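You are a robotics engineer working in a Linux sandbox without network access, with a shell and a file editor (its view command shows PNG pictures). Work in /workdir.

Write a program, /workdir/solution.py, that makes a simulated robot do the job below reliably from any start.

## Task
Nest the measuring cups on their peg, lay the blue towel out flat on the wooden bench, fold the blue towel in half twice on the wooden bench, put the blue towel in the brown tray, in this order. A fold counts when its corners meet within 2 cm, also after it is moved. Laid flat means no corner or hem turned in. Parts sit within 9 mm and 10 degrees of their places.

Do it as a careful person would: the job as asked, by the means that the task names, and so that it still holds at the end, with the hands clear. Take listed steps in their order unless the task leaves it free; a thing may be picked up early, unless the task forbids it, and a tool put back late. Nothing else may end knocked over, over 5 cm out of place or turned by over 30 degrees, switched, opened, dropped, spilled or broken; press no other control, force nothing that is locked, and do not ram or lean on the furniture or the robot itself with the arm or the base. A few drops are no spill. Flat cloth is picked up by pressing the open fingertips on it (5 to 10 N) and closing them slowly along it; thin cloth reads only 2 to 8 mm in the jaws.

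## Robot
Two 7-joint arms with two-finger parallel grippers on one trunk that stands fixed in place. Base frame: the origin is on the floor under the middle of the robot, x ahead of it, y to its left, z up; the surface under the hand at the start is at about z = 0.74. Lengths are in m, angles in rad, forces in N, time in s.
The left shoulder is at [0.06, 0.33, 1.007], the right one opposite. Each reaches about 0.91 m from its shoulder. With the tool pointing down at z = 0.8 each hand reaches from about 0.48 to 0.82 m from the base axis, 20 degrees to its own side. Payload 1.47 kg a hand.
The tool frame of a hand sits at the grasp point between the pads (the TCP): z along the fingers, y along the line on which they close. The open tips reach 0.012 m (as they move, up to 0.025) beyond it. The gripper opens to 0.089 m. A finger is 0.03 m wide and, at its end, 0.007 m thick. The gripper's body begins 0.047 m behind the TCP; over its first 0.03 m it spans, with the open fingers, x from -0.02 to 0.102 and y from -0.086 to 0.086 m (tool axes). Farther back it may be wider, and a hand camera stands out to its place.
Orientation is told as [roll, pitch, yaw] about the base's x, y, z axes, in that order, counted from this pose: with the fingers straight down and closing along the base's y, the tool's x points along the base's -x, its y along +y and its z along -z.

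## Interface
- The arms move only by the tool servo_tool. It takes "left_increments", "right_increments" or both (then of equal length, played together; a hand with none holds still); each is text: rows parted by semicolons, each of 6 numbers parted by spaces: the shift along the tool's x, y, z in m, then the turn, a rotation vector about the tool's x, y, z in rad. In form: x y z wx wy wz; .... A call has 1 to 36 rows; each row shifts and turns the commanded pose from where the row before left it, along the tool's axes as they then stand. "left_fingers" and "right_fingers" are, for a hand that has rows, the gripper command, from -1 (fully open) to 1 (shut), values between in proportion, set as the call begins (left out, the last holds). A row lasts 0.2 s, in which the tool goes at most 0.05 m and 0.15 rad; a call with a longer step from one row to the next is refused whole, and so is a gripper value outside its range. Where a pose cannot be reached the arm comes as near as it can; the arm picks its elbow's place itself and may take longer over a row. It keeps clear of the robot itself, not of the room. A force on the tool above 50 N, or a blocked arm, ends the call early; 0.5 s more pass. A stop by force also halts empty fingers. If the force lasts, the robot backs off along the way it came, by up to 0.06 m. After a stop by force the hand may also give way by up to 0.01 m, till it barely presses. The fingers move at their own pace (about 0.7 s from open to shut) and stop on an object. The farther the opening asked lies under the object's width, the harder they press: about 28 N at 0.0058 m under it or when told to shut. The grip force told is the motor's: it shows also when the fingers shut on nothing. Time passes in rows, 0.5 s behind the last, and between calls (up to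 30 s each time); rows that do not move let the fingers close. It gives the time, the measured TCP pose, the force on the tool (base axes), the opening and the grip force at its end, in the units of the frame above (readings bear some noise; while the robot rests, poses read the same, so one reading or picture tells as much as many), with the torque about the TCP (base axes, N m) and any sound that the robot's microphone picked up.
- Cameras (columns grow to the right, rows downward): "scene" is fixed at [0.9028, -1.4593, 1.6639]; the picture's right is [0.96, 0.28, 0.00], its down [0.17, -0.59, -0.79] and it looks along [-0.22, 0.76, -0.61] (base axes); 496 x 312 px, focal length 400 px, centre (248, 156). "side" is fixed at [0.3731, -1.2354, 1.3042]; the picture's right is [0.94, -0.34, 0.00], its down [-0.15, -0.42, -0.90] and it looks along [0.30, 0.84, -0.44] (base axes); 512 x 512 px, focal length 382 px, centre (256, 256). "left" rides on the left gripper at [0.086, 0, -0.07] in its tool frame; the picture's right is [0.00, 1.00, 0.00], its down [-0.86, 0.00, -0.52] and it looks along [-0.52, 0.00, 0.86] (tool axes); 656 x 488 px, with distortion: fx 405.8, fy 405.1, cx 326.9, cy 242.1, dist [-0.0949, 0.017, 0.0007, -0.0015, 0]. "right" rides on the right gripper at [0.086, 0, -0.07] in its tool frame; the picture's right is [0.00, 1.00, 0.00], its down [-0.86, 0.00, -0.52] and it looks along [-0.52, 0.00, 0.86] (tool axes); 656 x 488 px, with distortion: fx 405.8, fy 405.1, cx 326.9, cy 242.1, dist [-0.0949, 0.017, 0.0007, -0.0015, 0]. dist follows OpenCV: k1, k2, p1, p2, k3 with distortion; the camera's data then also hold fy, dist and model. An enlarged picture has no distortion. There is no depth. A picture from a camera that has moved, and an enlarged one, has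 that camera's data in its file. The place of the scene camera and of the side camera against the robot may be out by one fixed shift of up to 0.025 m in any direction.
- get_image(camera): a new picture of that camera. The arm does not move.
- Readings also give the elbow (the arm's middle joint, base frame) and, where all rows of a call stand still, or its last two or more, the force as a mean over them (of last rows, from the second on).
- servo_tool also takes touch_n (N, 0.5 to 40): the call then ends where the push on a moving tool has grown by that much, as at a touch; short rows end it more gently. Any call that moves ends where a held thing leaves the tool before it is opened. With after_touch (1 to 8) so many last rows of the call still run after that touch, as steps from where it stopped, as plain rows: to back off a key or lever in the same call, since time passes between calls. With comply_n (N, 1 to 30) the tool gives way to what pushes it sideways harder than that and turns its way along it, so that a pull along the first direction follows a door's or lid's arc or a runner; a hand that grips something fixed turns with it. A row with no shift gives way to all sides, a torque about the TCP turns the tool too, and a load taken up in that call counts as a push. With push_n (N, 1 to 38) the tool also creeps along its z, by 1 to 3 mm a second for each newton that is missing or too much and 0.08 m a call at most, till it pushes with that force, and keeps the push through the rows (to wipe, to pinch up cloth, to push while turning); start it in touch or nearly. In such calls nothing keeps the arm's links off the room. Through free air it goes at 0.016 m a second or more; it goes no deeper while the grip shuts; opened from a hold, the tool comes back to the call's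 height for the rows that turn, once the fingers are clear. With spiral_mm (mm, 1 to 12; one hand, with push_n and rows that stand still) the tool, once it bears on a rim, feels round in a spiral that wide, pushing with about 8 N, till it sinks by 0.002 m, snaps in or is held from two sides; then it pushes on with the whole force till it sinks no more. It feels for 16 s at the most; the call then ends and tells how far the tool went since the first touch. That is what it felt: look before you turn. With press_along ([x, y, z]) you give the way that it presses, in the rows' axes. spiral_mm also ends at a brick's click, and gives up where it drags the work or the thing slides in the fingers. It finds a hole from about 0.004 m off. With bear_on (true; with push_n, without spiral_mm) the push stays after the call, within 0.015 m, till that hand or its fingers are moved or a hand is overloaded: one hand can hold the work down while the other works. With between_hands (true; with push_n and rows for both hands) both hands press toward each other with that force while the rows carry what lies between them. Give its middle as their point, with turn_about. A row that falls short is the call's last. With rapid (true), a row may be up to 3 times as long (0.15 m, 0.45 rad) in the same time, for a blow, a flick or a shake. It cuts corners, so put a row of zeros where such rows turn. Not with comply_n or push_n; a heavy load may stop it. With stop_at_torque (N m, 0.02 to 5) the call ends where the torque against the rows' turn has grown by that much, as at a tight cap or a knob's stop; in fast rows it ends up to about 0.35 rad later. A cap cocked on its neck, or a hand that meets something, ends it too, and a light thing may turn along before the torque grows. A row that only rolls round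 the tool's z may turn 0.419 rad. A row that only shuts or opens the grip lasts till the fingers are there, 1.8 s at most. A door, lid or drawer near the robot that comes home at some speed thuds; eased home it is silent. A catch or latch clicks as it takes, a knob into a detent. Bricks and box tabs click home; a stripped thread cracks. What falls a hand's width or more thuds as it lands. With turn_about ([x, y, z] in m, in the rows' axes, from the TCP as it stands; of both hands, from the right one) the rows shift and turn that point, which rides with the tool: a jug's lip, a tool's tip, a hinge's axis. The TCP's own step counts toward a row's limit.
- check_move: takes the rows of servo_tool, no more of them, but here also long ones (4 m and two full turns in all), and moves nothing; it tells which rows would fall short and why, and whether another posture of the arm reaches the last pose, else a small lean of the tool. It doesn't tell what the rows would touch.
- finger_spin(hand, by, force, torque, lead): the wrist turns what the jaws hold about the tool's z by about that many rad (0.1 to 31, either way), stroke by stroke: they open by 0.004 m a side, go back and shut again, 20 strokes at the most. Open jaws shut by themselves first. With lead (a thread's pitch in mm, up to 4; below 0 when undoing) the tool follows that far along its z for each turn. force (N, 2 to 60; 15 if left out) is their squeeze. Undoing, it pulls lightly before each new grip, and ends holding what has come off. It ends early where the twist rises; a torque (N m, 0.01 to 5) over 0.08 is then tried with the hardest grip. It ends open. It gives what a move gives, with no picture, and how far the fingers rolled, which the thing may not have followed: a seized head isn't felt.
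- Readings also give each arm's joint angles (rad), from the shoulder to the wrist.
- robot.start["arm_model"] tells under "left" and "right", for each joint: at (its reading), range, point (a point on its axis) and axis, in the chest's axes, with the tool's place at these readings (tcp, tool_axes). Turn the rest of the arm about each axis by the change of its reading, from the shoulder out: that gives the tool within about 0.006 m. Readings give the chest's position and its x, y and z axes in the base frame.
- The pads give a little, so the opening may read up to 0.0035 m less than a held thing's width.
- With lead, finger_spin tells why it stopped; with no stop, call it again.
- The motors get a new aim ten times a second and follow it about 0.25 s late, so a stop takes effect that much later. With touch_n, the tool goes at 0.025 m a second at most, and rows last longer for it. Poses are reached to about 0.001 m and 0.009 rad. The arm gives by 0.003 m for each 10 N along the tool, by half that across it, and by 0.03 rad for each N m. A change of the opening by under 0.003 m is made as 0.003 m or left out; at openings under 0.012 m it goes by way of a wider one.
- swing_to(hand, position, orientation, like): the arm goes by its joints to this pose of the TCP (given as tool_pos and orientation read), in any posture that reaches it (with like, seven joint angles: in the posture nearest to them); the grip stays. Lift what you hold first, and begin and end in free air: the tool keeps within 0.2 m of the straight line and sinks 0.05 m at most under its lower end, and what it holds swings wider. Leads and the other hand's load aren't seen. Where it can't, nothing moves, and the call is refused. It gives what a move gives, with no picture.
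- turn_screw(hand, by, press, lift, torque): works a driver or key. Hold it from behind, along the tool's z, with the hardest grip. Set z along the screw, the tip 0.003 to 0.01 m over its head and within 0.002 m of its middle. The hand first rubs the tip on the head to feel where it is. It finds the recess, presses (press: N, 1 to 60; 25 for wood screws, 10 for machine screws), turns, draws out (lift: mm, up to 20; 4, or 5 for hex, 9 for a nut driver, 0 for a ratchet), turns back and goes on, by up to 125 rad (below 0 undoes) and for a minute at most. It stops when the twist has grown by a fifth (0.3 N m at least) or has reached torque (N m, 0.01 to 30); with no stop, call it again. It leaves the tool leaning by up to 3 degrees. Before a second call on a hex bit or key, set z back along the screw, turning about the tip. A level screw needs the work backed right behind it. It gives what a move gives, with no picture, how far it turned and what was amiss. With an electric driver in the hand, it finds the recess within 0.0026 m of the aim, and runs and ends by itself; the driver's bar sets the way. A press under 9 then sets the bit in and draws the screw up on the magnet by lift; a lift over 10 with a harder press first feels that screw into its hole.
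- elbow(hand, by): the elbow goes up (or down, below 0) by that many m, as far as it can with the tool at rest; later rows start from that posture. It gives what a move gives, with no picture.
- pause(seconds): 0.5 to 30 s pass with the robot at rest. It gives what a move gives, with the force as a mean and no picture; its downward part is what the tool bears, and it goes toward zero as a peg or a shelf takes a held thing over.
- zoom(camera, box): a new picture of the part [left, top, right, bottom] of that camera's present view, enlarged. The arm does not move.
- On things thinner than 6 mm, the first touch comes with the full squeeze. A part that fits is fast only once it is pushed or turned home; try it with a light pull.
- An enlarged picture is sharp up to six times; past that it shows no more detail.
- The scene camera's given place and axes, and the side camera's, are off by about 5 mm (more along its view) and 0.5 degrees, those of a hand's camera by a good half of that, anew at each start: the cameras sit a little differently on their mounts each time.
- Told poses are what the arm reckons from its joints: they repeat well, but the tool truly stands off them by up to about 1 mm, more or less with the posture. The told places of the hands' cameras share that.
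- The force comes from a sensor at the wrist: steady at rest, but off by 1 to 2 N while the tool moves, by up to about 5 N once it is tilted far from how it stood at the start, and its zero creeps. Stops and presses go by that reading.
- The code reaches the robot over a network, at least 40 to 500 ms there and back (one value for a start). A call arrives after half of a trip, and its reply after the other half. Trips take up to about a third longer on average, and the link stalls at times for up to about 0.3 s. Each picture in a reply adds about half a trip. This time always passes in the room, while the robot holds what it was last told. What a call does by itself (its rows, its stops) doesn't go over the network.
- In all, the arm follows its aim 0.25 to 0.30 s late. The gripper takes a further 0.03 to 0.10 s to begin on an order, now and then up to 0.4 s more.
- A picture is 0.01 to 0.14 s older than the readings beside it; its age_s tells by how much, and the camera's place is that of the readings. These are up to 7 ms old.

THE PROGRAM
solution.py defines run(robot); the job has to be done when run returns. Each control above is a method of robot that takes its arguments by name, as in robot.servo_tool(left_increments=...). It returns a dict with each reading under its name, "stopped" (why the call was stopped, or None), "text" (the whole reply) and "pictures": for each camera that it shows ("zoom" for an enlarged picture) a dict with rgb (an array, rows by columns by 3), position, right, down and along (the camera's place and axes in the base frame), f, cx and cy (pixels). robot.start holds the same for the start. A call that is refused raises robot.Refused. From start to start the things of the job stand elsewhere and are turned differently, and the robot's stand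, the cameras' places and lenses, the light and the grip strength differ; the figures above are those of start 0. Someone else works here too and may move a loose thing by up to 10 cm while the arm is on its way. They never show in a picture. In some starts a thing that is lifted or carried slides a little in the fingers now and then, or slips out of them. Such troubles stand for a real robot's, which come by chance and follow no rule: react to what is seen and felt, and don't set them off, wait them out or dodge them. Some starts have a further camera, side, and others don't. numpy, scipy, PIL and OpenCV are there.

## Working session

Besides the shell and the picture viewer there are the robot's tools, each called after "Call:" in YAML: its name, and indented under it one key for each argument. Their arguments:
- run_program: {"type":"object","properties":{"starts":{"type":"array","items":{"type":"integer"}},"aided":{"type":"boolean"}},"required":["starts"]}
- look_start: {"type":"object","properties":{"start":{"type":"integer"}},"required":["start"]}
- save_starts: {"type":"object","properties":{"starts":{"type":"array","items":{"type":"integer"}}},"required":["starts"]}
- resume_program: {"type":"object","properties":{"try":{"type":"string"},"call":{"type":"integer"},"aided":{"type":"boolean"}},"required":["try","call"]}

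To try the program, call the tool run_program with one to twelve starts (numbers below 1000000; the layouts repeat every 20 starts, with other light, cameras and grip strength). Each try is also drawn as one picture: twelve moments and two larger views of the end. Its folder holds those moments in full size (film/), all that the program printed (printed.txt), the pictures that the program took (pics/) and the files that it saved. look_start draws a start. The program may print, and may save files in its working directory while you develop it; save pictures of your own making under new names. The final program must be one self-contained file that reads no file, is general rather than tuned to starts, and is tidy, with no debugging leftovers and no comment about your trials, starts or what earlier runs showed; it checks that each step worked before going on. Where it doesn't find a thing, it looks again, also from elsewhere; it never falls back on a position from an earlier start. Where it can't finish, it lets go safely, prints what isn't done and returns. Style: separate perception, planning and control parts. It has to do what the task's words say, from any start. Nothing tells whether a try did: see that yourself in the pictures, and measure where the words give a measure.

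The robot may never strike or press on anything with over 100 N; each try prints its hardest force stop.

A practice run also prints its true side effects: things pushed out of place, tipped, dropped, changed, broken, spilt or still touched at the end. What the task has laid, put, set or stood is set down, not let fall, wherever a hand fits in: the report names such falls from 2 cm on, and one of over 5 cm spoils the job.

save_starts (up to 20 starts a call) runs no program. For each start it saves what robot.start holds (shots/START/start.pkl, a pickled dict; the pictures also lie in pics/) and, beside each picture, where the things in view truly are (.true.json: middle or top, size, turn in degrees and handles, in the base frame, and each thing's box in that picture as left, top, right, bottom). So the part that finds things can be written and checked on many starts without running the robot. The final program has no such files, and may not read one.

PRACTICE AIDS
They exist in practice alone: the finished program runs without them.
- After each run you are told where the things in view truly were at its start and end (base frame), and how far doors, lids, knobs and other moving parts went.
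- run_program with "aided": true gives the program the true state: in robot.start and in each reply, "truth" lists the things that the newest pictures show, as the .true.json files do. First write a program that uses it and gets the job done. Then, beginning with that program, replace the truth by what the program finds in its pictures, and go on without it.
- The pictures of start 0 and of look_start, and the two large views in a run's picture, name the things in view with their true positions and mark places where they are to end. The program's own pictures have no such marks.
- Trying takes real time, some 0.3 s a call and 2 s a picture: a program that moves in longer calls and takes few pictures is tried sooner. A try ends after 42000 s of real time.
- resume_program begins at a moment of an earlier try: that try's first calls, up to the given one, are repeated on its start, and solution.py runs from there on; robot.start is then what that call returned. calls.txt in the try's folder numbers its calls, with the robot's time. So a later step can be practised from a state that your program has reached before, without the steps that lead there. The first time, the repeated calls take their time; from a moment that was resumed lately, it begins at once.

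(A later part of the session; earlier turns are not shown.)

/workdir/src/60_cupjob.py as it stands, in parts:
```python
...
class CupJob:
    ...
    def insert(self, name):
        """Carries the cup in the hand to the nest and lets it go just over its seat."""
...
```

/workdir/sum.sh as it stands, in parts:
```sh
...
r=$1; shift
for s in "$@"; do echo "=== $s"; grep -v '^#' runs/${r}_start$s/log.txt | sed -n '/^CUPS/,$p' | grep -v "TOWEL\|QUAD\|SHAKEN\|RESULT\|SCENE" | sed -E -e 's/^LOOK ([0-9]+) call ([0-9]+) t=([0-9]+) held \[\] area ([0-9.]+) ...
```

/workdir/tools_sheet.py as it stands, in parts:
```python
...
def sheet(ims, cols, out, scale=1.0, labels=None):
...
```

```bash
cd /workdir && for s in 0 1 2 5 6 7 11 12 14 16 17 19; do echo "=== $s"; grep -v '^#' runs/035_start$s/log.txt | sed -n '/ERR fold1/,/ERR tray/p' | grep -v "QUAD\|LOOK\|RESULT" | head -16 | cut -c1-230; done
```

```text
=== 0
ERR fold1 pairs [ 1. -2.  1.] [ 1. -6.  2.] max4 339 flat4 339 top 0.747 [[1, -168, 1], [0, -166, 0], [-1, 170, 0], [0, 164, 2]]
ACTION fold2 {'side': 0.02, 'two': 0, 'tent': 0.08, 'scoop': 0.22}
  SHOT 1 tent [[0.349, -0.27, 0.742], [0.347, -0.268, 0.741], [0.349, 0.054, 0.741], [0.349, 0.048, 0.743]] 0.832
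  PINCH {'left': 0.004, 'right': 0.012} [27.7, 26.4]
  SHOT 2 both [[0.339, -0.248, 0.742], [0.338, -0.247, 0.741], [0.343, 0.041, 0.741], [0.343, 0.035, 0.743]] 0.831
  PEEK 4 hang [ 0.206 -0.232  0.79 ] [[20, -6, 59], [1, -1, 53], [-9, -2, 36], [-11, 8, 49]]
  PEEK 5 dip [ 0.204 -0.232  0.656] [[21, -6, -75], [0, 0, -81], [-9, -2, -98], [-11, 8, -85]]
  PEEK 6 laid [ 0.427 -0.239  0.743] [[13, -3, 0], [7, -2, 2], [-18, 2, 0], [-2, 2, 4]]
ERR fold2 pairs [ 6. -2. -2.] [16.  0.  4.] max4 31 flat4 31 top 0.764 [[13, -4, 0], [7, -2, 2], [-18, 3, 0], [-2, 3, 4]]
ACTION carry [ 0.573 -0.119] [0.998 0.057]
  PINCH 0.0036
  SHOT 3 scooped [[0.436, -0.243, 0.741], [0.429, -0.241, 0.743], [0.406, -0.234, 0.741], [0.422, -0.234, 0.745]] 0.778
  PEEK 7 dragged [ 0.364 -0.483  0.751] [[-5, -7, 6], [-2, -5, 9], [5, 12, 13], [4, -1, 11]]
ERR tray pairs [-2. -2. -3.] [ -2. -12.  -1.] max4 21 flat4 21 top 0.773 [[-5, -7, 6], [-3, -5, 9], [5, 12, 12], [3, -1, 11]]
=== 1
ERR fold1 pairs [ 1. -2.  1.] [-2. -2.  1.] max4 337 flat4 337 top 0.748 [[0, -168, 1], [-1, -166, 0], [1, 168, 0], [-1, 166, 1]]
ACTION fold2 {'side': 0.02, 'two': 1, 'tent': 0.08, 'scoop': 0.22}
  SHOT 1 tent [[0.343, -0.19, 0.742], [0.341, -0.188, 0.741], [0.35, 0.136, 0.741], [0.348, 0.134, 0.742]] 0.837
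  PINCH {'left': 0.0046, 'right': 0.0129} [24.0, 23.1]
  SHOT 2 both [[0.335, -0.171, 0.742], [0.334, -0.17, 0.741], [0.347, 0.126, 0.741], [0.345, 0.122, 0.742]] 0.837
  PEEK 4 hang [ 0.226 -0.079  0.757] [[-20, -72, 60], [61, 44, 0], [-18, 85, -51], [-24, -58, 53]]
  PEEK 5 dip [ 0.212 -0.077  0.611] [[-8, -74, -76], [26, 52, -178], [-7, 84, -185], [-9, -62, -82]]
  PEEK 6 laid [ 0.376 -0.082  0.75 ] [[59, -79, 0], [-47, 51, 18], [-56, 103, 17], [45, -74, 0]]
ERR fold2 pairs [ 104. -130.  -18.] [  99. -178.  -18.] max4 216 flat4 215 top 0.77 [[58, -80, 0], [-46, 50, 18], [-55, 104, 18], [44, -74, 0]]
ACTION edge -0.16 best -0.92 ['(0.53 0.05) #2@212', '(0.54 -0.13) #0@110'] faces [-1, -1] lean [np.float64(0.0), np.float64(0.0)] took 0.9
  PINCH {'left': 0.0034, 'right': 0.0042} [24.3, 24.0]
  SPAN 0.185 of 0.336 [ 0.4 -2.3  0.4] [ 0.   2.4 -0.4]
   TOWEL open 0.11 top 1.28 [[0.371, -0.151, 1.186], [0.372, 0.042, 1.048], [0.34, 0.026, 1.055], [0.378, -0.127, 1.167]] {}
=== 2
ERR fold1 pairs [ 2. -3.  1.] [ 1. -6.  2.] max4 340 flat4 340 top 0.748 [[2, -169, 1], [0, -166, 0], [-1, 171, 0], [0, 165, 2]]
ACTION fold2 {'side': 0.02, 'two': 0, 'tent': 0.05, 'scoop': 0.22}
  SHOT 1 tent [[0.29, -0.259, 0.742], [0.287, -0.255, 0.741], [0.287, 0.08, 0.741], [0.287, 0.075, 0.743]] 0.798
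  PINCH {'left': 0.0028, 'right': 0.0023} [27.7, 27.5]
  SHOT 2 both [[0.279, -0.239, 0.743], [0.285, -0.247, 0.742], [0.287, 0.076, 0.741], [0.282, 0.059, 0.742]] 0.798
  PEEK 4 hang [ 0.203 -0.132  0.744] [[-16, -66, 33], [72, 70, 0], [-37, 55, -65], [-19, -57, 43]]
  PEEK 5 dip [ 0.179 -0.096  0.619] [[7, -101, -102], [32, 65, -201], [-16, 136, -186], [-22, -99, 0]]
  PEEK 6 laid [ 0.305 -0.121  0.749] [[52, -81, 0], [-50, 91, 15], [-52, 66, 16], [50, -75, 1]]
ERR fold2 pairs [ 103. -172.  -15.] [ 103. -141.  -14.] max4 201 flat4 200 top 0.773 [[52, -81, 0], [-50, 91, 15], [-52, 66, 15], [50, -75, 1]]
ACTION edge -0.16 best -0.16 ['(0.48 -0.02) #3@214', '(0.48 -0.18) #0@124'] faces [-1, -1] lean [np.float64(0.0), np.float64(0.0)] took 0.6
  PINCH {'left': 0.0023, 'right': 0.0064} [8.6, 18.3]
  SPAN 0.168 of 0.336 [ 0.  -0.4  0.2] [-0.2  0.2  0.5]
   TOWEL open 0.13 top 1.28 [[0.378, -0.21, 1.161], [0.388, 0.006, 0.985], [0.388, 0.057, 1.017], [0.393, -0.185, 1.168]] {}
ACTION edge -0.16 best -0.16 ['(0.63 -0.07) #3@183', '(0.58 -0.22) #0@63'] faces [-1, -1] lean [np.float64(0.0), np.float64(0.0)] took 0.1
  PINCH {'left': 0.0044, 'right': 0.006} [28.3, 16.6]
  SPAN 0.158 of 0.336 [ 0.2 -0.1 -0.2] [-0.3  0.   0.5]
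=== 5
ERR fold1 pairs [ 1.  3. -1.] [15. 22.  2.] max4 338 flat4 338 top 0.749 [[-4, 164, 3], [-5, 161, 4], [-4, -174, 0], [11, -152, 2]]
ACTION fold2 {'side': 0.02, 'two': 1, 'tent': 0.08, 'scoop': 0.5}
  SHOT 1 tent [[0.298, 0.091, 0.744], [0.296, 0.089, 0.745], [0.296, -0.23, 0.741], [0.307, -0.206, 0.743]] 0.835
  PINCH {'left': 0.0041, 'right': 0.0052} [22.6, 3.6]
  SHOT 2 both [[0.289, 0.064, 0.744], [0.287, 0.061, 0.745], [0.284, -0.206, 0.741], [0.299, -0.186, 0.743]] 0.834
  PEEK 4 hang [ 0.173 -0.184  0.796] [[-10, -4, 50], [-18, -8, 60], [17, -9, 55], [11, 21, 56]]
  PEEK 5 dip [ 0.173 -0.179  0.681] [[-8, -11, -85], [-26, 22, 0], [16, -19, -78], [18, 9, -75]]
  PEEK 6 laid [ 0.378 -0.194  0.744] [[-7, -4, 4], [-1, -6, 5], [4, -9, 0], [5, 18, 1]]
ERR fold2 pairs [-6.  2. -1.] [ 0. 26.  1.] max4 26 flat4 26 top 0.756 [[-8, -4, 4], [-2, -6, 5], [4, -9, 0], [4, 18, 1]]
ACTION carry [ 0.525 -0.076] [0.997 0.071]
  PINCH 0.0052
  SHOT 3 scooped [[0.364, -0.198, 0.745], [0.37, -0.2, 0.747], [0.376, -0.203, 0.741], [0.377, -0.177, 0.742]] 0.779
  PEEK 7 dragged [ 0.289 -0.347  0.755] [[-3, 3, 22], [-1, 1, 22], [-9, -3, 6], [13, -1, 6]]
ERR tray pairs [-2.  3. -1.] [22.  2.  0.] max4 23 flat4 22 top 0.764 [[-3, 4, 22], [-1, 1, 23], [-9, -3, 6], [13, -1, 6]]
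=== 6
ERR fold1 pairs [ 0. -2.  2.] [ 0. -4.  2.] max4 340 flat4 340 top 0.746 [[1, -169, 2], [1, -167, 0], [-1, 170, 0], [-1, 166, 2]]
ACTION fold2 {'side': 0.02, 'two': 0, 'tent': 0.05, 'scoop': 0.5}
  SHOT 1 tent [[0.288, -0.218, 0.743], [0.288, -0.215, 0.741], [0.287, 0.118, 0.741], [0.286, 0.114, 0.743]] 0.802
  PINCH {'left': 0.0041, 'right': 0.0053} [28.4, 19.2]
  SHOT 2 both [[0.265, -0.176, 0.742], [0.282, -0.198, 0.741], [0.281, 0.107, 0.741], [0.281, 0.103, 0.743]] 0.802
  PEEK 4 hang [ 0.175 -0.163  0.782] [[-3, -18, 69], [1, 10, 31], [2, 2, 28], [-1, 7, 36]]
  PEEK 5 dip [ 0.162 -0.157  0.671] [[10, -20, -66], [14, 2, -105], [14, 4, -107], [-39, 16, 0]]
  PEEK 6 laid [ 0.365 -0.174  0.742] [[23, -14, 0], [-9, 8, 0], [-9, 1, 2], [-7, 6, 3]]
ERR fold2 pairs [ 32. -22.   1.] [2. 5. 1.] max4 39 flat4 39 top 0.769 [[23, -14, 1], [-9, 8, 0], [-9, 1, 2], [-7, 6, 3]]
ACTION carry [ 0.516 -0.058] [ 1. -0.]
  PINCH 0.0041
  SHOT 3 scooped [[0.387, -0.189, 0.742], [0.354, -0.167, 0.741], [0.354, -0.174, 0.743], [0.356, -0.169, 0.744]] 0.789
  PEEK 7 dragged [ 0.307 -0.374  0.75 ] [[-10, -15, 6], [7, 7, 8], [1, 7, 10], [3, 1, 11]]
ERR tray pairs [-17. -23.  -2.] [ 2. -6.  1.] max4 29 flat4 29 top 0.774 [[-10, -16, 6], [7, 7, 8], [1, 7, 10], [3, 1, 11]]
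=== 7
ERR fold1 pairs [ 1. -5.  2.] [-2. -7.  3.] max4 341 flat4 341 top 0.751 [[-2, -170, 3], [-3, -165, 1], [3, 171, 0], [1, 164, 3]]
ACTION fold2 {'side': 0.02, 'two': 1, 'tent': 0.05, 'scoop': 0.5}
  SHOT 1 tent [[0.289, -0.248, 0.744], [0.288, -0.243, 0.742], [0.298, 0.086, 0.741], [0.294, 0.078, 0.744]] 0.807
  PINCH {'left': 0.0041, 'right': 0.0041} [27.7, 28.1]
  SHOT 2 both [[0.281, -0.23, 0.744], [0.284, -0.231, 0.743], [0.289, 0.068, 0.741], [0.283, 0.051, 0.744]] 0.806
  PEEK 4 hang [ 0.177 -0.198  0.781] [[10, 5, 37], [4, 4, 34], [-7, -3, 32], [-8, -5, 58]]
  PEEK 5 dip [ 0.177 -0.191  0.665] [[11, -2, -97], [7, -2, -102], [-1, -6, -104], [-16, 9, 0]]
  PEEK 6 laid [ 0.366 -0.207  0.744] [[0, 2, 0], [-6, 5, 0], [-8, 0, 6], [13, -7, 4]]
ERR fold2 pairs [ 6. -2.  0.] [20. -7. -3.] max4 22 flat4 22 top 0.756 [[1, 3, 0], [-6, 5, 0], [-8, 0, 7], [13, -7, 4]]
ACTION carry [ 0.52  -0.091] [1.    0.031]
  PINCH 0.0104
  SHOT 3 scooped [[0.357, -0.204, 0.741], [0.351, -0.201, 0.741], [0.349, -0.206, 0.747], [0.369, -0.213, 0.745]] 0.779
  PEEK 7 dragged [ 0.338 -0.369  0.756] [[5, 7, 7], [6, 7, 18], [1, 8, 24], [-12, -21, 12]]
ERR tray pairs [ -1.  -1. -12.] [-13. -29. -12.] max4 35 flat4 34 top 0.77 [[5, 7, 6], [6, 8, 18], [1, 8, 24], [-12, -21, 12]]
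=== 11
ERR fold1 pairs [ 1. -3.  1.] [  0. -12.   2.] max4 342 flat4 342 top 0.753 [[-1, -169, 1], [-2, -166, 0], [1, 173, 0], [1, 161, 2]]
ACTION fold2 {'side': 0.02, 'two': 1, 'tent': 0.05, 'scoop': 0.22}
  SHOT 1 tent [[0.337, -0.192, 0.742], [0.335, -0.188, 0.741], [0.34, 0.145, 0.741], [0.338, 0.134, 0.743]] 0.805
  PINCH {'left': 0.0057, 'right': 0.0051} [4.4, 4.3]
  SHOT 2 both [[0.327, -0.176, 0.743], [0.327, -0.175, 0.741], [0.333, 0.129, 0.741], [0.331, 0.117, 0.742]] 0.804
  PEEK 4 hang [ 0.212 -0.139  0.776] [[3, -1, 35], [1, 1, 31], [0, -2, 29], [-5, 3, 45]]
  PEEK 5 dip [ 0.213 -0.139  0.64 ] [[3, -2, -101], [2, 1, -105], [1, -2, -106], [-5, 3, -91]]
  PEEK 6 laid [ 0.406 -0.144  0.742] [[4, -2, 0], [-4, 4, 0], [-6, 1, 1], [6, -1, 3]]
ERR fold2 pairs [ 9. -5.  0.] [11. -1.  3.] max4 11 flat4 11 top 0.755 [[5, -2, 0], [-4, 3, 0], [-5, 0, 1], [6, -1, 4]]
ACTION carry [ 0.564 -0.031] [1.   0.02]
  PINCH 0.0057
  SHOT 3 scooped [[0.405, -0.147, 0.741], [0.396, -0.142, 0.741], [0.395, -0.145, 0.742], [0.406, -0.146, 0.745]] 0.777
  PEEK 7 dragged [ 0.35  -0.32   0.748] [[1, -4, 6], [1, 3, 6], [-2, 4, 8], [1, -4, 10]]
ERR tray pairs [ 1. -8.  0.] [ 3. -8.  2.] max4 9 flat4 9 top 0.761 [[1, -4, 6], [0, 4, 6], [-2, 4, 8], [1, -4, 10]]
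=== 12
ERR fold1 pairs [0. 2. 4.] [ 3.  8. 12.] max4 339 flat4 339 top 0.753 [[-1, 168, 4], [-1, 166, 0], [-1, -171, 0], [2, -163, 12]]
ACTION fold2 {'side': 0.02, 'two': 0, 'tent': 0.08, 'scoop': 0.5}
  SHOT 1 tent [[0.298, 0.108, 0.744], [0.297, 0.106, 0.741], [0.294, -0.217, 0.741], [0.296, -0.208, 0.753]] 0.832
  PINCH {'left': 0.0047, 'right': 0.0086} [19.8, 19.2]
  SHOT 2 both [[0.289, 0.088, 0.744], [0.29, 0.088, 0.741], [0.287, -0.197, 0.741], [0.289, -0.186, 0.753]] 0.83
  PEEK 4 hang [ 0.163 -0.172  0.791] [[-14, 1, 55], [0, -3, 50], [1, -2, 41], [14, 3, 55]]
  PEEK 5 dip [ 0.18  -0.17   0.683] [[-22, 14, 18], [2, -6, -82], [5, -6, -92], [15, -1, -77]]
  PEEK 6 laid [ 0.378 -0.182  0.744] [[6, -5, 11], [-3, 0, 2], [-8, 1, 0], [5, 3, 0]]
ERR fold2 pairs [10. -5.  9.] [13.  2.  0.] max4 19 flat4 15 top 0.76 [[6, -5, 11], [-4, 0, 2], [-8, 1, 0], [5, 3, 0]]
ACTION carry [ 0.525 -0.06 ] [0.995 0.101]
  PINCH 0.0047
  SHOT 3 scooped [[0.376, -0.189, 0.752], [0.366, -0.184, 0.743], [0.362, -0.183, 0.741], [0.375, -0.181, 0.741]] 0.778
  PEEK 7 dragged [ 0.31  -0.413  0.75 ] [[-4, -12, 15], [1, 5, 9], [1, 7, 7], [2, 1, 6]]
ERR tray pairs [ -5. -15.   6.] [ 1. -6. -1.] max4 19 flat4 18 top 0.768 [[-4, -11, 15], [1, 4, 9], [1, 6, 7], [2, 0, 6]]
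=== 14
ERR fold1 pairs [ 0. -4.  1.] [-2. -5.  6.] max4 340 flat4 340 top 0.75 [[-1, -170, 1], [-1, -166, 0], [2, 170, 0], [0, 165, 6]]
ACTION fold2 {'side': 0.02, 'two': 0, 'tent': 0.05, 'scoop': 0.5}
  SHOT 1 tent [[0.288, -0.125, 0.742], [0.288, -0.121, 0.741], [0.291, 0.21, 0.741], [0.288, 0.206, 0.748]] 0.802
  PINCH {'left': 0.0044, 'right': 0.0036} [20.8, 21.2]
  SHOT 2 both [[0.277, -0.107, 0.742], [0.279, -0.106, 0.741], [0.282, 0.192, 0.741], [0.277, 0.177, 0.747]] 0.801
  PEEK 4 hang [ 0.174 -0.072  0.778] [[9, 3, 31], [3, 6, 31], [1, -10, 36], [-11, 3, 49]]
  PEEK 5 dip [ 0.159 -0.057  0.646] [[18, -10, -102], [3, 2, -100], [-13, -11, -95], [-9, 19, -82]]
  PEEK 6 laid [ 0.369 -0.084  0.744] [[-4, 4, 0], [-6, 4, 2], [-5, -3, 3], [14, -4, 8]]
ERR fold2 pairs [ 2.  0. -2.] [18.  0.  4.] max4 20 flat4 19 top 0.767 [[-3, 3, 0], [-5, 3, 2], [-5, -4, 4], [13, -4, 8]]
ACTION carry [0.519 0.029] [ 1. -0.]
  PINCH 0.006
  SHOT 3 scooped [[0.357, -0.081, 0.741], [0.354, -0.081, 0.743], [0.355, -0.088, 0.745], [0.373, -0.088, 0.749]] 0.775
  PEEK 7 dragged [ 0.296 -0.315  0.75 ] [[3, 4, 6], [2, 5, 8], [-5, 4, 9], [1, -12, 14]]
ERR tray pairs [ 1. -1. -2.] [  6. -15.   5.] max4 17 flat4 16 top 0.767 [[3, 4, 6], [2, 5, 8], [-5, 4, 9], [1, -12, 14]]
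=== 16
ERR fold1 pairs [ 2. -3.  1.] [-1. -6. 10.] max4 337 flat4 337 top 0.751 [[-1, -168, 1], [-3, -165, 0], [2, 169, 0], [1, 163, 10]]
ACTION fold2 {'side': 0.02, 'two': 0, 'tent': 0.08, 'scoop': 0.22}
  SHOT 1 tent [[0.298, -0.231, 0.742], [0.295, -0.228, 0.741], [0.302, 0.094, 0.741], [0.3, 0.088, 0.751]] 0.831
  PINCH {'left': 0.0043, 'right': 0.0043} [17.2, 27.9]
  SHOT 2 both [[0.286, -0.202, 0.742], [0.288, -0.205, 0.741], [0.294, 0.07, 0.741], [0.293, 0.063, 0.751]] 0.829
  PEEK 4 hang [ 0.166 -0.185  0.789] [[12, -7, 53], [4, 7, 40], [4, -1, 41], [-19, 0, 59]]
  PEEK 5 dip [ 0.163 -0.185  0.676] [[15, -5, -81], [17, 3, -93], [18, -11, -87], [-50, 12, 0]]
  PEEK 6 laid [ 0.375 -0.195  0.744] [[12, -10, 0], [-4, -5, 0], [-4, -8, 1], [-3, 22, 12]]
ERR fold2 pairs [17. -5.  0.] [ 1. 26. 10.] max4 34 flat4 32 top 0.778 [[13, -9, 0], [-4, -4, 0], [-4, -7, 1], [-3, 19, 11]]
ACTION carry [ 0.524 -0.083] [0.998 0.059]
  PINCH 0.0043
  SHOT 3 scooped [[0.379, -0.207, 0.741], [0.363, -0.201, 0.741], [0.362, -0.204, 0.742], [0.362, -0.184, 0.751]] 0.778
  PEEK 7 dragged [ 0.319 -0.339  0.75 ] [[-5, -5, 6], [1, 3, 6], [-2, 2, 8], [6, 1, 16]]
ERR tray pairs [-5. -8.  0.] [ 7. -1.  8.] max4 15 flat4 12 top 0.762 [[-5, -5, 6], [1, 3, 6], [-2, 2, 8], [6, 1, 16]]
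=== 17
ERR fold1 pairs [ 2. -2.  1.] [-1. -3.  1.] max4 338 flat4 338 top 0.747 [[0, -169, 2], [-2, -167, 1], [1, 169, 0], [0, 166, 1]]
ACTION fold2 {'side': 0.02, 'two': 1, 'tent': 0.08, 'scoop': 0.22}
  SHOT 1 tent [[0.297, -0.197, 0.743], [0.295, -0.196, 0.742], [0.302, 0.127, 0.741], [0.3, 0.125, 0.742]] 0.836
  PINCH {'left': 0.0053, 'right': 0.0048} [5.5, 19.8]
  SHOT 2 both [[0.288, -0.174, 0.743], [0.286, -0.173, 0.742], [0.297, 0.107, 0.741], [0.293, 0.101, 0.742]] 0.834
  PEEK 4 hang [ 0.182 -0.158  0.792] [[7, 2, 53], [10, -5, 54], [-4, 2, 38], [-13, 1, 59]]
  PEEK 5 dip [ 0.188 -0.16   0.672] [[11, 3, -80], [12, -4, -80], [4, 2, -96], [-27, -1, -19]]
  PEEK 6 laid [ 0.378 -0.171  0.743] [[5, 2, 0], [2, -4, 1], [-16, 4, 0], [9, -3, 7]]
ERR fold2 pairs [ 4.  6. -1.] [24. -8.  7.] max4 26 flat4 25 top 0.77 [[6, 2, 0], [2, -4, 1], [-16, 5, 0], [8, -3, 7]]
ACTION carry [ 0.525 -0.049] [0.997 0.073]
  PINCH 0.0036
  SHOT 3 scooped [[0.381, -0.17, 0.741], [0.377, -0.175, 0.742], [0.359, -0.167, 0.741], [0.383, -0.174, 0.748]] 0.779
  PEEK 7 dragged [ 0.349 -0.327  0.751] [[-2, -2, 6], [-4, 0, 7], [9, 9, 12], [-1, -6, 13]]
ERR tray pairs [ 2. -2. -1.] [-10. -15.   1.] max4 18 flat4 18 top 0.774 [[-2, -2, 6], [-4, 0, 7], [9, 9, 12], [-1, -6, 13]]
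=== 19
ERR fold1 pairs [ 1. -4.  1.] [ 1. -2.  2.] max4 341 flat4 341 top 0.746 [[1, -171, 1], [-1, -167, 0], [-1, 170, 0], [1, 168, 2]]
ACTION fold2 {'side': 0.02, 'two': 1, 'tent': 0.05, 'scoop': 0.22}
  SHOT 1 tent [[0.34, -0.221, 0.742], [0.339, -0.218, 0.741], [0.337, 0.114, 0.741], [0.337, 0.112, 0.743]] 0.807
  PINCH {'left': 0.004, 'right': 0.0065} [28.2, 6.8]
  SHOT 2 both [[0.318, -0.186, 0.741], [0.332, -0.201, 0.741], [0.331, 0.099, 0.741], [0.33, 0.089, 0.743]] 0.806
  PEEK 4 hang [ 0.21  -0.17   0.782] [[-1, -17, 71], [2, 6, 27], [-1, 2, 28], [-1, 8, 38]]
  PEEK 5 dip [ 0.215 -0.172  0.648] [[0, -16, -64], [1, 7, -107], [0, 2, -106], [-1, 8, -96]]
  PEEK 6 laid [ 0.412 -0.173  0.742] [[26, -15, 0], [-12, 8, 0], [-11, 6, 2], [-2, 3, 2]]
ERR fold2 pairs [ 38. -23.   0.] [10. -4.  0.] max4 44 flat4 44 top 0.767 [[26, -16, 0], [-12, 7, 0], [-12, 6, 2], [-2, 2, 2]]
ACTION carry [ 0.571 -0.057] [0.999 0.043]
  PINCH 0.0029
  SHOT 3 scooped [[0.433, -0.187, 0.741], [0.395, -0.165, 0.742], [0.396, -0.166, 0.745], [0.408, -0.166, 0.745]] 0.779
  PEEK 7 dragged [ 0.396 -0.325  0.75 ] [[-21, -11, 6], [8, 9, 9], [7, 9, 12], [5, -7, 11]]
ERR tray pairs [-29. -21.  -3.] [ -2. -16.  -1.] max4 36 flat4 36 top 0.785 [[-21, -11, 6], [8, 10, 9], [7, 9, 12], [5, -7, 11]]
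```

```bash
cd /workdir && sed -n '1,/^CUPS/p' runs/035_start0/log.txt | cut -c1-200 | tail -60; cat dev/towel_dbg.py
```

```text
  held white change [ -0.104  -0.118   0.176  -0.584 -12.22    4.921] share 0.93 at [462.339 174.074 901.893] tilt 0.0 yaw 179.0 | err [ 6.6 -0.3 14.5] yaw 0.0 truetilt 14
#98 t=138.7 w=2 servo[6]  l [0.458 0.085 0.91 ] [ 0.    0.23 -0.01] F[0.4 0.  0.4] op0.0200/22 q[ 0.5  0.2  0.   1.9  0.1  1.2 -2.7]  
#99 get_image left
  held white change [ 1.212  0.222  1.119  5.191 37.928 -9.909] share 0.95 at [524.365  84.638 892.646] tilt 0.0 yaw 179.6 | err [ 8.8  0.1 14. ] yaw 0.6 truetilt 17
  refit teal share 0.82 at [457.266 175.084 791.979] tilt 0.1 yaw 179.0 | err [ 1.5 -0.5  0. ] yaw 0.0 truetilt 0
#100 t=140.9 w=3 servo[7]  l [0.391 0.176 0.871] [-0.    0.19 -0.02] F[0.3 0.1 0.3] op0.0200/22 q[ 0.4 -0.1 -0.   2.4  0.1  1.  -2.8]  
#101 get_image left
  held white change [ -0.753  -0.122  -0.478  -8.532 -16.996   6.336] share 0.93 at [456.607 174.665 857.255] tilt 0.0 yaw 178.8 | err [ 7.  -0.5 14.6] yaw -0.2 truetilt 13
#102 t=143.0 w=3 servo[5] touch_n=2.5 l [0.393 0.176 0.854] [ 0.    0.21 -0.01] F[-0.1 -0.1  1.2] op0.0200/22 q[ 0.4 -0.  -0.   2.4  0.1  1.  -2.8] stopped in row 5 (left hand): the force on the tool 
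#103 t=144.4 w=2 servo[4]  l [0.392 0.176 0.914] [ 0.    0.22 -0.01] F[ 0.   0.  -0.1] op0.0200/21 q[ 0.4 -0.1 -0.   2.3  0.1  1.2 -2.8]  
#104 get_image left
  held white change [ -0.36    0.086  -0.282  -3.513 -16.776  -0.553] share 0.97 at [457.621 175.349 901.31 ] tilt 0.0 yaw 179.2 | err [ 6.9 -0.2 14.9] yaw 0.2 truetilt 14
#105 t=146.4 w=2 servo[6]  l [0.452 0.086 0.91 ] [ 0.    0.23 -0.02] F[ 0.   0.  -0.1] op0.0200/22 q[ 0.5  0.2  0.1  2.   0.1  1.2 -2.7]  
#106 get_image left
  held white change [ 0.027 -0.134  0.179 16.685 -7.983 -2.389] share 0.97 at [517.167  84.893 896.271] tilt 0.0 yaw 179.1 | err [ 7.4 -0.2 14. ] yaw 0.1 truetilt 14
  refit teal share 0.78 at [450.429 175.66  792.525] tilt 0.1 yaw 177.7 | err [1.7 0.7 0.5] yaw -0.3 truetilt 0
#107 t=148.6 w=3 servo[7]  l [0.385 0.179 0.87 ] [-0.01  0.24 -0.05] F[0.  0.2 0.2] op0.0200/21 q[ 0.4 -0.1  0.   2.4  0.1  1.1 -2.9]  
#108 get_image left
  held white change [ -0.817   0.082  -0.58   -1.812 -32.822  -2.28 ] share 0.97 at [449.797 176.563 859.471] tilt 0.0 yaw 177.7 | err [ 6.5  0.2 14.3] yaw 0.7 truetilt 13
#109 t=150.7 w=3 servo[5] touch_n=2.5 l [0.387 0.178 0.855] [-0.01  0.26 -0.05] F[ 0.  -0.2  0.5] op0.0200/22 q[ 0.4 -0.   0.   2.4  0.1  1.  -2.9] stopped in row 5 (left hand): the force on the tool 
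#110 t=152.2 w=2 servo[4]  l [0.387 0.179 0.914] [-0.01  0.26 -0.05] F[0.4 0.  0.2] op0.0200/22 q[ 0.4 -0.1  0.   2.3  0.1  1.2 -2.9]  
#111 get_image left
  held white change [ -0.307   0.054  -0.297  -7.919 -18.495   0.789] share 0.95 at [451.244 176.11  902.398] tilt 0.0 yaw 177.7 | err [ 6.7  0.6 14.6] yaw 0.7 truetilt 14
#112 t=153.5 w=1 servo[1]  l [0.387 0.178 0.954] [-0.01  0.27 -0.05] F[0.1 0.  0.1] op0.0200/22 q[ 0.4 -0.1  0.   2.2  0.1  1.3 -2.8]  
#113 t=158.9 w=6 servo[24]  l [0.742 0.196 0.914] [0.   0.29 2.95] F[-1.6  0.  -0.6] op0.0200/22 q[ 0.4  0.6 -0.2  1.4  0.2  0.8 -0.1]  
#114 t=163.1 w=5 servo[3] touch_n=2 l [0.741 0.197 0.834] [0.   0.29 2.94] F[-1.8 -0.1 -0.1] op0.0200/22 q[ 0.4  0.7 -0.2  1.5  0.3  0.7 -0.2] stopped in row 2 (left hand): the force on the tool chang
#115 t=164.1 w=1 servo[1] left_fin=0.06 l [0.741 0.197 0.834] [0.   0.29 2.94] F[-1.4  0.  -0.4] op0.0420/0 q[ 0.4  0.7 -0.2  1.5  0.3  0.7 -0.2]  
#116 t=165.5 w=1 servo[4]  l [0.724 0.2   0.892] [-0.    0.28  2.94] F[-1.2  0.1 -0.6] op0.0420/0 q[ 0.4  0.6 -0.3  1.5  0.2  0.7 -0.1]  
#117 t=167.4 w=1 servo[6] left_fin=-1.0 l [0.709 0.203 0.984] [0.   0.   2.95] F[-0.5  0.1  0.2] op0.0884/0 q[ 0.3  0.8 -0.3  0.9  0.2  1.5 -0.1]  
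#118 get_image left
  refit white share 0.29 at [683.665 208.97  817.728] tilt 27.3 yaw -15.4 | err [-31.    8.8  22. ] yaw 0.6 truetilt 31
#119 t=170.3 w=2 servo[6] left_fin=-1.0 l [0.627 0.22  1.093] [-0.    0.37  2.95] F[-1.9  0.1 -0.6] op0.0884/0 q[ 0.5  0.1 -0.3  1.7  0.   1.  -0. ]  
#120 get_image left
  search white share 0.97 at [714.373 200.357 814.405] tilt 33.3 yaw -15.0 | err [-3.8  2.  16.3] yaw 1.0 truetilt 31
#121 t=173.1 w=2 servo[6] left_fin=-1.0 l [0.724 0.197 0.964] [-0.01  0.1   2.88] F[-0.8  0.2 -0.2] op0.0884/0 q[ 0.3  0.7 -0.2  1.1  0.2  1.3 -0.1]  
#122 get_image left
  refit white share 0.97 at [715.359 199.717 797.792] tilt 30.7 yaw -15.4 | err [-1.3  0.5  0.7] yaw 0.6 truetilt 31
  hold None
  hold None
#123 t=177.1 w=3 servo[6] left_fin=-1.0 l [0.724 0.196 0.948] [-0.01  0.1   2.87] F[-0.8  0.3  0.2] op0.0884/0 q[ 0.3  0.7 -0.2  1.1  0.2  1.2 -0.2]  
#124 get_image left
  refit white share 0.96 at [715.237 200.093 797.455] tilt 30.9 yaw -15.4 | err [-1.5  0.8  0.3] yaw 0.6 truetilt 31
  hold None
  hold None
#125 t=181.7 w=3 servo[6] left_fin=-1.0 l [0.725 0.196 0.946] [-0.01  0.1   2.87] F[-0.8 -0.1  0. ] op0.0884/0 q[ 0.3  0.7 -0.2  1.1  0.2  1.2 -0.2]  
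#126 get_image left
  refit white share 0.98 at [715.569 199.864 797.941] tilt 30.9 yaw -15.5 | err [-1.2  0.6  0.8] yaw 0.5 truetilt 31
  hold None
  hold None
#127 t=185.6 w=2 servo[6] left_fin=-1.0 l [0.725 0.196 0.946] [-0.01  0.1   2.87] F[-0.8  0.  -0.2] op0.0884/0 q[ 0.3  0.7 -0.2  1.1  0.2  1.2 -0.2]  
#128 get_image left
  refit white share 0.98 at [715.448 199.844 797.886] tilt 30.7 yaw -15.5 | err [-1.2  0.6  0.8] yaw 0.5 truetilt 31
  hold None
  hold None
#129 t=189.6 w=2 servo[6] left_fin=-1.0 l [0.725 0.196 0.947] [-0.01  0.1   2.87] F[-0.8  0.3  0.2] op0.0884/0 q[ 0.3  0.7 -0.2  1.1  0.2  1.2 -0.2]  
#130 get_image left
  refit white share 0.96 at [715.441 199.886 797.703] tilt 30.7 yaw -15.5 | err [-1.2  0.7  0.6] yaw 0.5 truetilt 31
  hold None
  hold None
CUPS False
import glob, json
def truth_of(job, corner):
    t = job.arms.robot.thing('towel')
    if not t: return ''
    K = np.array(t['own_corners'])
    if isinstance(corner, np.ndarray):
        d = np.linalg.norm(K[:, :2] - corner, axis=1); return '(%.2f %.2f) #%d@%.0f' % (*corner, d.argmin(), d.min() * 1000)
    k = np.linalg.norm(K[:, :2] - corner.place, axis=1).argmin()
    return '%s gap%.0f true#%d err %s z%.3f' % (corner.hem, corner.gap * 1000, k, np.round((corner.place - K[k, :2]) * 1000), K[k, 2])
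NLOOK = [0]
def record(job, towel):
    r = job.arms.robot; t = r.thing('towel'); NLOOK[0] += 1
    log('LOOK', NLOOK[0], 'call', r.n, 't=%.0f' % r.t, 'held', list(job.held), 'area %.3f' % (towel.area / .1512 if towel.found else 0), 'open', t and t.get('lies_open'),
        [('%.2f' % c.score, truth_of(job, c)) for c in towel.corners] if towel.found and not FOLDED[0] else '', t and t['own_corners'])
    if towel.found and (towel.area > 0.13 or FOLDED[0]):
        q = Quad(towel); log('  QUAD sides', q.sides, 'gaps', np.round(q.gaps * 1000), 'len', np.round(np.array(q.lengths) * 1000).astype(int), 'wid', np.round(np.array(q.widths) * 1000).astype(int))
    y = job.scene.lane if not towel.found or abs(towel.middle[1] - job.scene.lane) < 0.15 else towel.middle[1]
    im = draw_map(towel, (0.2, y - 0.3), (0.84, y + 0.3), extra=t['own_corners'] if t else (), corners=not FOLDED[0])
    cv2.imwrite('map_%02d.png' % NLOOK[0], im); MAP0[0] = np.array([0.2, y - 0.3])
FOLDED = [0]
def tell_plan(job, towel, plan, took):
    if not plan: return log('ACTION none took %.1f' % took)
    pair = plan[0]
    kind = 'hem' if all(p.hold.depth for p in pair) else 'edge' if any(p.hold.depth for p in pair) else 'blind'
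    log('ACTION', kind, '%.2f' % pair[0].cost, 'best %.2f' % hold_pairs(towel)[0][0], [truth_of(job.hands, p.hold.spot) for p in pair], 'faces', [int(p.face()) for p in pair], 'lean', [round(p.lean, 2) for p in pair], 'took %.1f' % took)
    f = 'map_%02d.png' % NLOOK[0]; im = cv2.imread(f)
    if im is not None:
        for p in pair:
            a, b = ((np.array([p.hold.spot + k * PINCH / 2 * p.hold.inward for k in (1, -1)]) - MAP0[0]) / 0.002)[:, ::-1].round().astype(int)
            cv2.line(im, tuple(a), tuple(b), (0, 0, 255) if p.hand == 'left' else (0, 140, 255), 3)
        cv2.imwrite(f, im)
MAP0 = [0]
SHOTS = []
def shot(hands, tag, which=HANDS):
    for h in which:
        p = hands.arms.robot.get_image(camera=h)['pictures'][h]
        im = p['rgb'][190:420, 97:557, ::-1].copy(); cv2.putText(im, h[0] + ' ' + tag, (3, 14), 0, 0.45, (0, 255, 255), 1)
        SHOTS.append(im); cv2.imwrite('shot_%02d.png' % len(SHOTS), im)
    t = hands.arms.robot.thing('towel'); log('  SHOT', len(SHOTS), tag, t and t['own_corners'], t and t['top_z'])
def corner_errors(r, q):
    t = r.thing('towel')
    if t:
        K = np.array(t['own_corners']); k = np.linalg.norm(K[:, None, :2] - q.corners, axis=2).argmin(1); inward = np.sign(q.middle - q.corners[k])
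        log('  CORNERS', np.round(np.c_[(K[:, :2] - q.corners[k]) * inward, K[:, 2] - 0.741] * 1000).astype(int).tolist(), 'near', [int(x) for x in np.flatnonzero(K[:, 0] < q.middle[0])])
def setup(robot, cups=True):
    r = Spy(robot); arms = Arms(r); eyes = Eyes(arms)
    views = survey(arms, eyes)
    job = CupJob(arms, eyes, views['left'])
    tray = find_tray(views['right'])
    edge = find_bench_edge(views['left'] + views['right'])
    if cups:
        arms.travel({'right': rest_pose('right')}); log('CUPS', job.run())
    scene = Scene(edge, tray, job.board, [c for c in job.cups.values() if c and (cups or job.board.gap(c.pose.place) < 0)])
    log('SCENE edge %.3f lane %.3f' % (edge, scene.lane), scene.bed.middle, scene.bed.angle)
    return r, arms, eyes, ClothHands(arms, eyes, scene)

def fold_errors(r, tag):
    t = r.thing('towel'); K = np.array(t['own_corners']) if t else None
    if t: log('ERR', tag, 'pairs', np.round((K[0] - K[1]) * 1000), np.round((K[3] - K[2]) * 1000), 'max4 %.0f' % (1000 * max(np.linalg.norm(a - b) for a in K for b in K)), 'flat4 %.0f' % (1000 * max(np.linalg.norm((a - b)[:2]) for a in K for b in K)), 'top', t['top_z'], np.round((K - K.mean(0) * [1, 1, 0] - [0, 0, 0.741]) * 1000).astype(int).tolist())
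def load_pic(f):
    d = json.load(open(f[:-4] + '.json')); d['rgb'] = cv2.imread(f)[:, :, ::-1].copy(); return d
def resume_setup(robot, run):
    """Rebuilds what the survey of an earlier try found."""
    first = pickle.load(open('/workdir/shots/%d/start.pkl' % start_no(), 'rb'))
    r = Spy(robot); now = dict(robot.start); r.start = first
    arms = Arms(r); eyes = Eyes(arms); views = {}
    for hand in HANDS:
        pics = [load_pic(f) for f in sorted(glob.glob('/workdir/runs/%s_start%d/pics/*_%s.png' % (run, start_no(), hand)))[1:5]]
        tools = [told_pose(p) * eyes.tool_in_camera[hand] for p in pics]
        views[hand] = eyes.calibrate(hand, [(p, t, [t.apply(part) for part in finger_parts(FULL_OPENING)]) for p, t in zip(pics, tools)])[1:]
    job = CupJob(arms, eyes, views['left'])
    scene = Scene(find_bench_edge(views['left'] + views['right']), find_tray(views['right']), job.board, [job.cups['teal']])
    arms.state = now; arms.aim = {hand: arms.pose(hand) for hand in HANDS}
    return r, arms, eyes, ClothHands(arms, eyes, scene)
def run_no():
    import re
    m = re.search(r'(\d+)_', os.path.basename(os.getcwd())); return int(m.group(1)) if m else 0

def frame_errors(K):
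    """Corners relative to their mean, along the hands' line (y) and across it."""
    return np.round((K - K.mean(0) * [1, 1, 0] - [0, 0, 0.741]) * 1000).astype(int).tolist()
def peek(hands, tag):
    r = hands.arms.robot
    if type(r._r).__name__ == 'Fake': return
    p = np.mean([hands.tips(h) for h in hands.held], 0) - [0.03 * (tag in ('laid',)), 0, 0.09 * (tag in ('hang',))]
    d = r.start['pictures']['scene']; v = p - d['position']; z = v @ d['along']
    u, w = d['cx'] + d['f'] * (v @ d['right']) / z, d['cy'] + d['f'] * (v @ d['down']) / z
    box = [int(max(u - 62, 0)), int(max(w - 44, 0))]; box += [box[0] + 124, box[1] + 88]
    try:
        im = r.zoom(camera='scene', box=box)['pictures']['zoom']['rgb'][:, :, ::-1]
        im = cv2.resize(im, (460, 326), interpolation=cv2.INTER_AREA); cv2.putText(im, tag, (3, 30), 0, 0.45, (0, 255, 255), 1)
        PEEKS.append(tag); cv2.imwrite('peek_%02d.png' % len(PEEKS), im)
    except Exception as e: log('peek failed', e)
    t = r.thing('towel')
    if t: log('  PEEK', len(PEEKS), tag, np.array(t['own_corners']).mean(0), frame_errors(np.array(t['own_corners'])))
PEEKS = []
```

```bash
cd /workdir && cat shots.py maps.py tools_sheet.py | head -80; python3 - <<'E'
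import cv2,sys
sys.path.insert(0,'.')
from tools_sheet import sheet
ims=[];lab=[]
for s in [0,1,2,5,6,7,11,12,14,16,17,19]:
    for k in (1,2):
        ims.append(cv2.imread(f'runs/035_start{s}/shot_{k:02d}.png')); lab.append(f's{s}')
sheet(ims,4,'tmp/a.png',1.0,lab)
E
```

```text
import sys,glob,cv2
from tools_sheet import sheet
d=sys.argv[1]; cols=int(sys.argv[2]); sc=float(sys.argv[3]); fs=sorted(glob.glob(f'runs/{d}*/shot_*.png'))
if len(sys.argv)>4: fs=[fs[int(k)-1] for a in sys.argv[4:] for k in (range(int(a.split('-')[0]),int(a.split('-')[-1])+1)) if int(k)<=len(fs)]
sheet([cv2.imread(f) for f in fs],cols,'tmp/a.png',sc)
import sys,glob,re
from tools_sheet import *
# usage: maps.py run cols scale [filter] [starts]
run,cols,scale=sys.argv[1:4]; flt=sys.argv[4] if sys.argv[4:] else ''; ims=[];lab=[]
for d in sorted(glob.glob(f'runs/{run}_*'),key=lambda d:int(re.search(r'start(\d+)',d).group(1))):
    s=re.search(r'start(\d+)',d).group(1)
    if sys.argv[5:] and s not in sys.argv[5:]: continue
    act=''
    for line in open(d+'/log.txt'):
        if line.startswith('ACTION'): act=' '.join(line.split()[1:3])
        if line.startswith('LOOK'):
            n=int(line.split()[1]); key=act+' | '+line
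            if re.search(flt,key): ims.append(cv2.imread(f'{d}/map_{n:02d}.png')); lab.append(f'{s}/{n} {act}')
import os
if os.path.exists('tmp/a.png'): os.remove('tmp/a.png')
print(len(ims)); sheet(ims[:36],int(cols),'tmp/a.png',float(scale),lab)
import sys, cv2, numpy as np
def sheet(ims, cols, out, scale=1.0, labels=None):
    ims=[cv2.resize(i,None,fx=scale,fy=scale,interpolation=cv2.INTER_AREA if scale<1 else cv2.INTER_CUBIC) for i in ims]
    h=max(i.shape[0] for i in ims); w=max(i.shape[1] for i in ims)
    rows=(len(ims)+cols-1)//cols
    S=np.zeros((rows*h,cols*w,3),np.uint8)
    for k,i in enumerate(ims):
        r,c=divmod(k,cols); S[r*h:r*h+i.shape[0],c*w:c*w+i.shape[1]]=i
        if labels: cv2.putText(S,str(labels[k]),(c*w+4,r*h+16),cv2.FONT_HERSHEY_SIMPLEX,0.5,(0,255,255),1,cv2.LINE_AA)
    cv2.imwrite(out,S)
```

View /workdir/tmp/a.png

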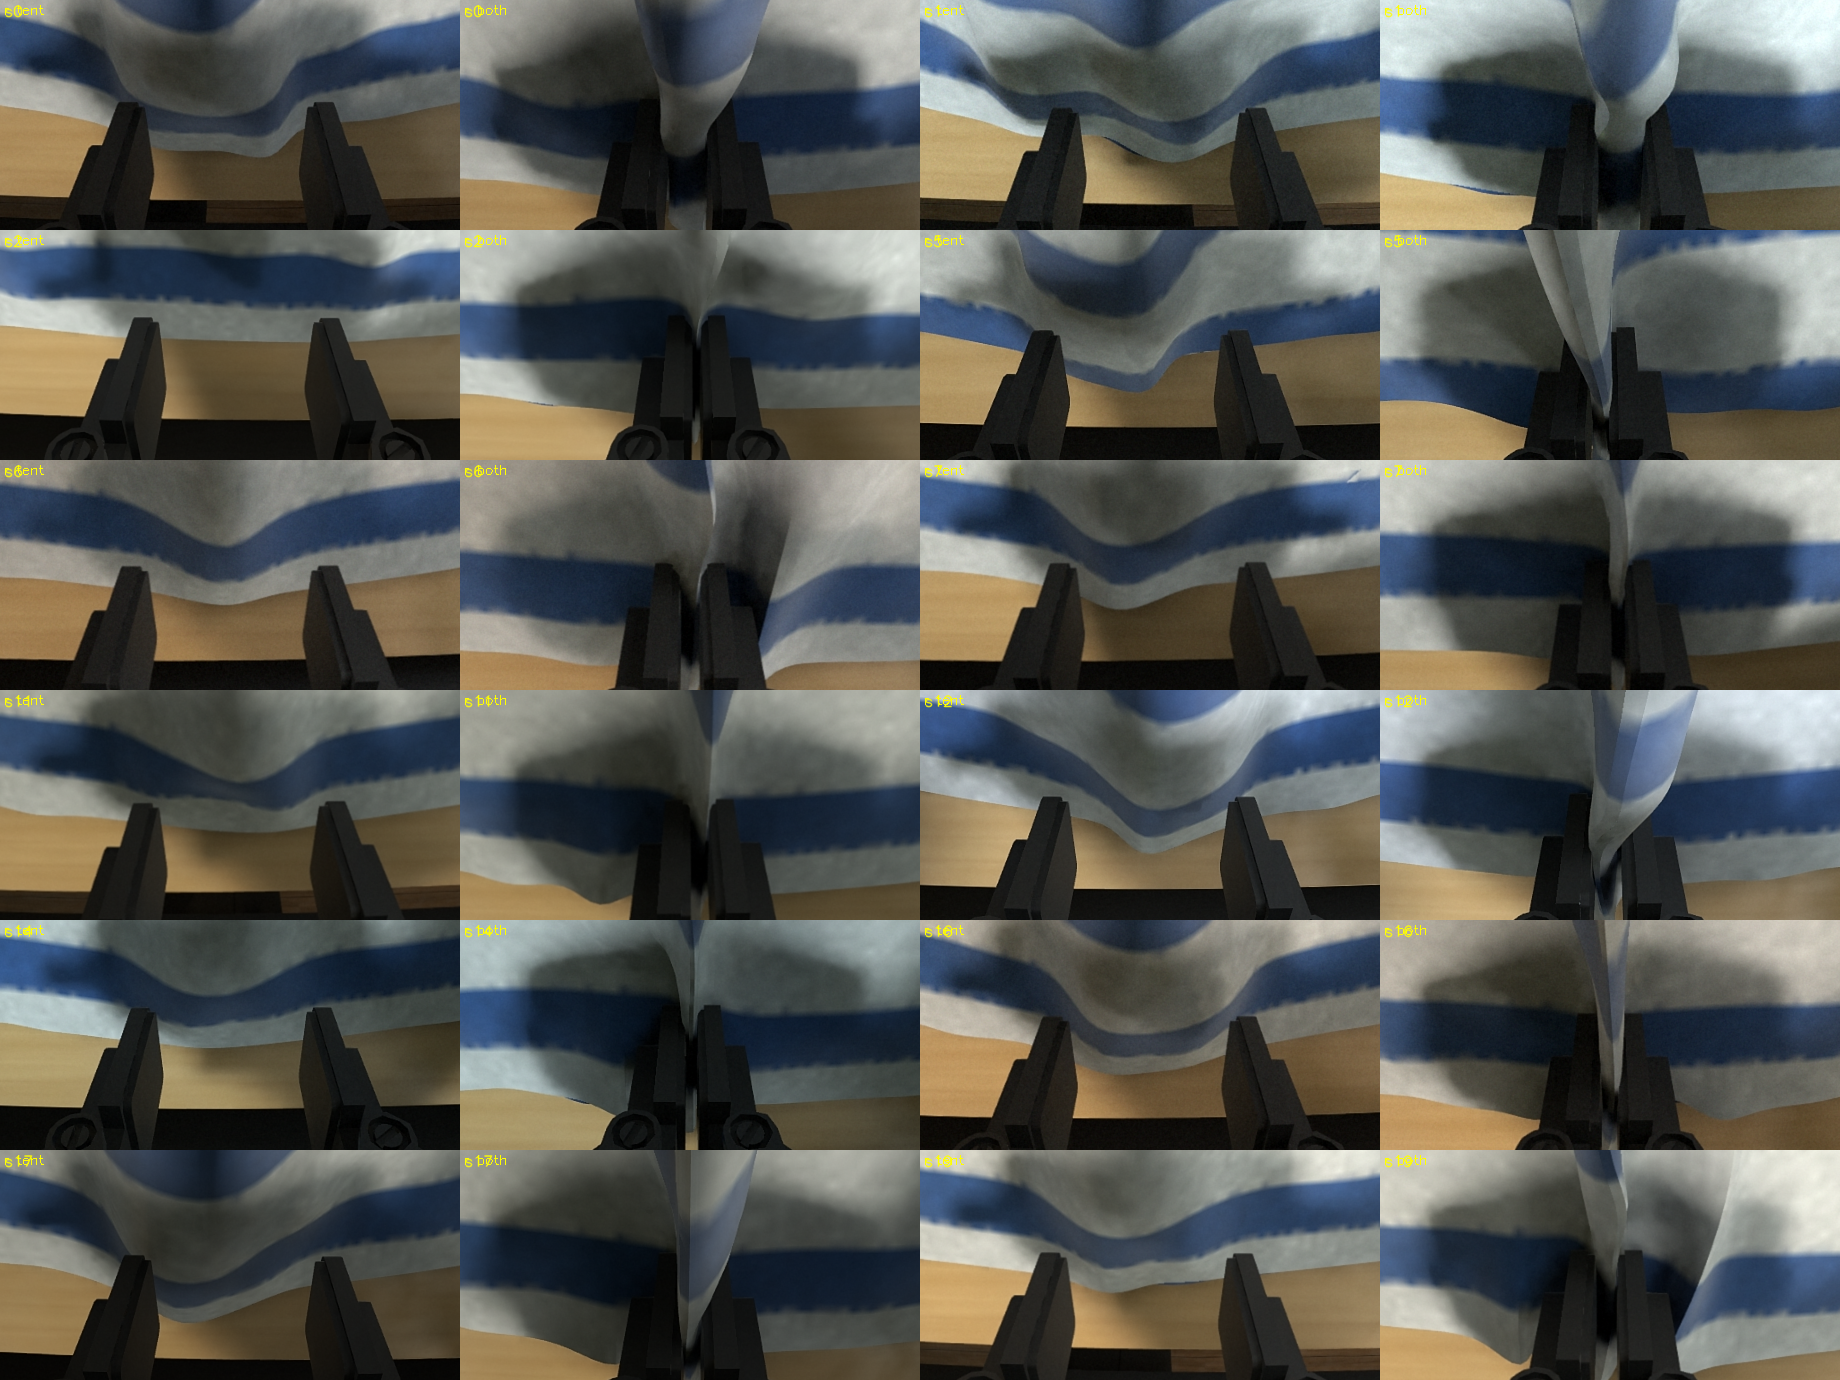

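```bash
cd /workdir && python3 - <<'E'
import cv2,sys
sys.path.insert(0,'.')
from tools_sheet import sheet
ims=[];lab=[]
for s in [0,6,7,11,14,17]:
    for k in (1,4,5,6):
        ims.append(cv2.imread(f'runs/035_start{s}/peek_{k:02d}.png')); lab.append(f's{s}')
sheet(ims,4,'tmp/a.png',1.0,lab)
E
```

```text
(no output)
```

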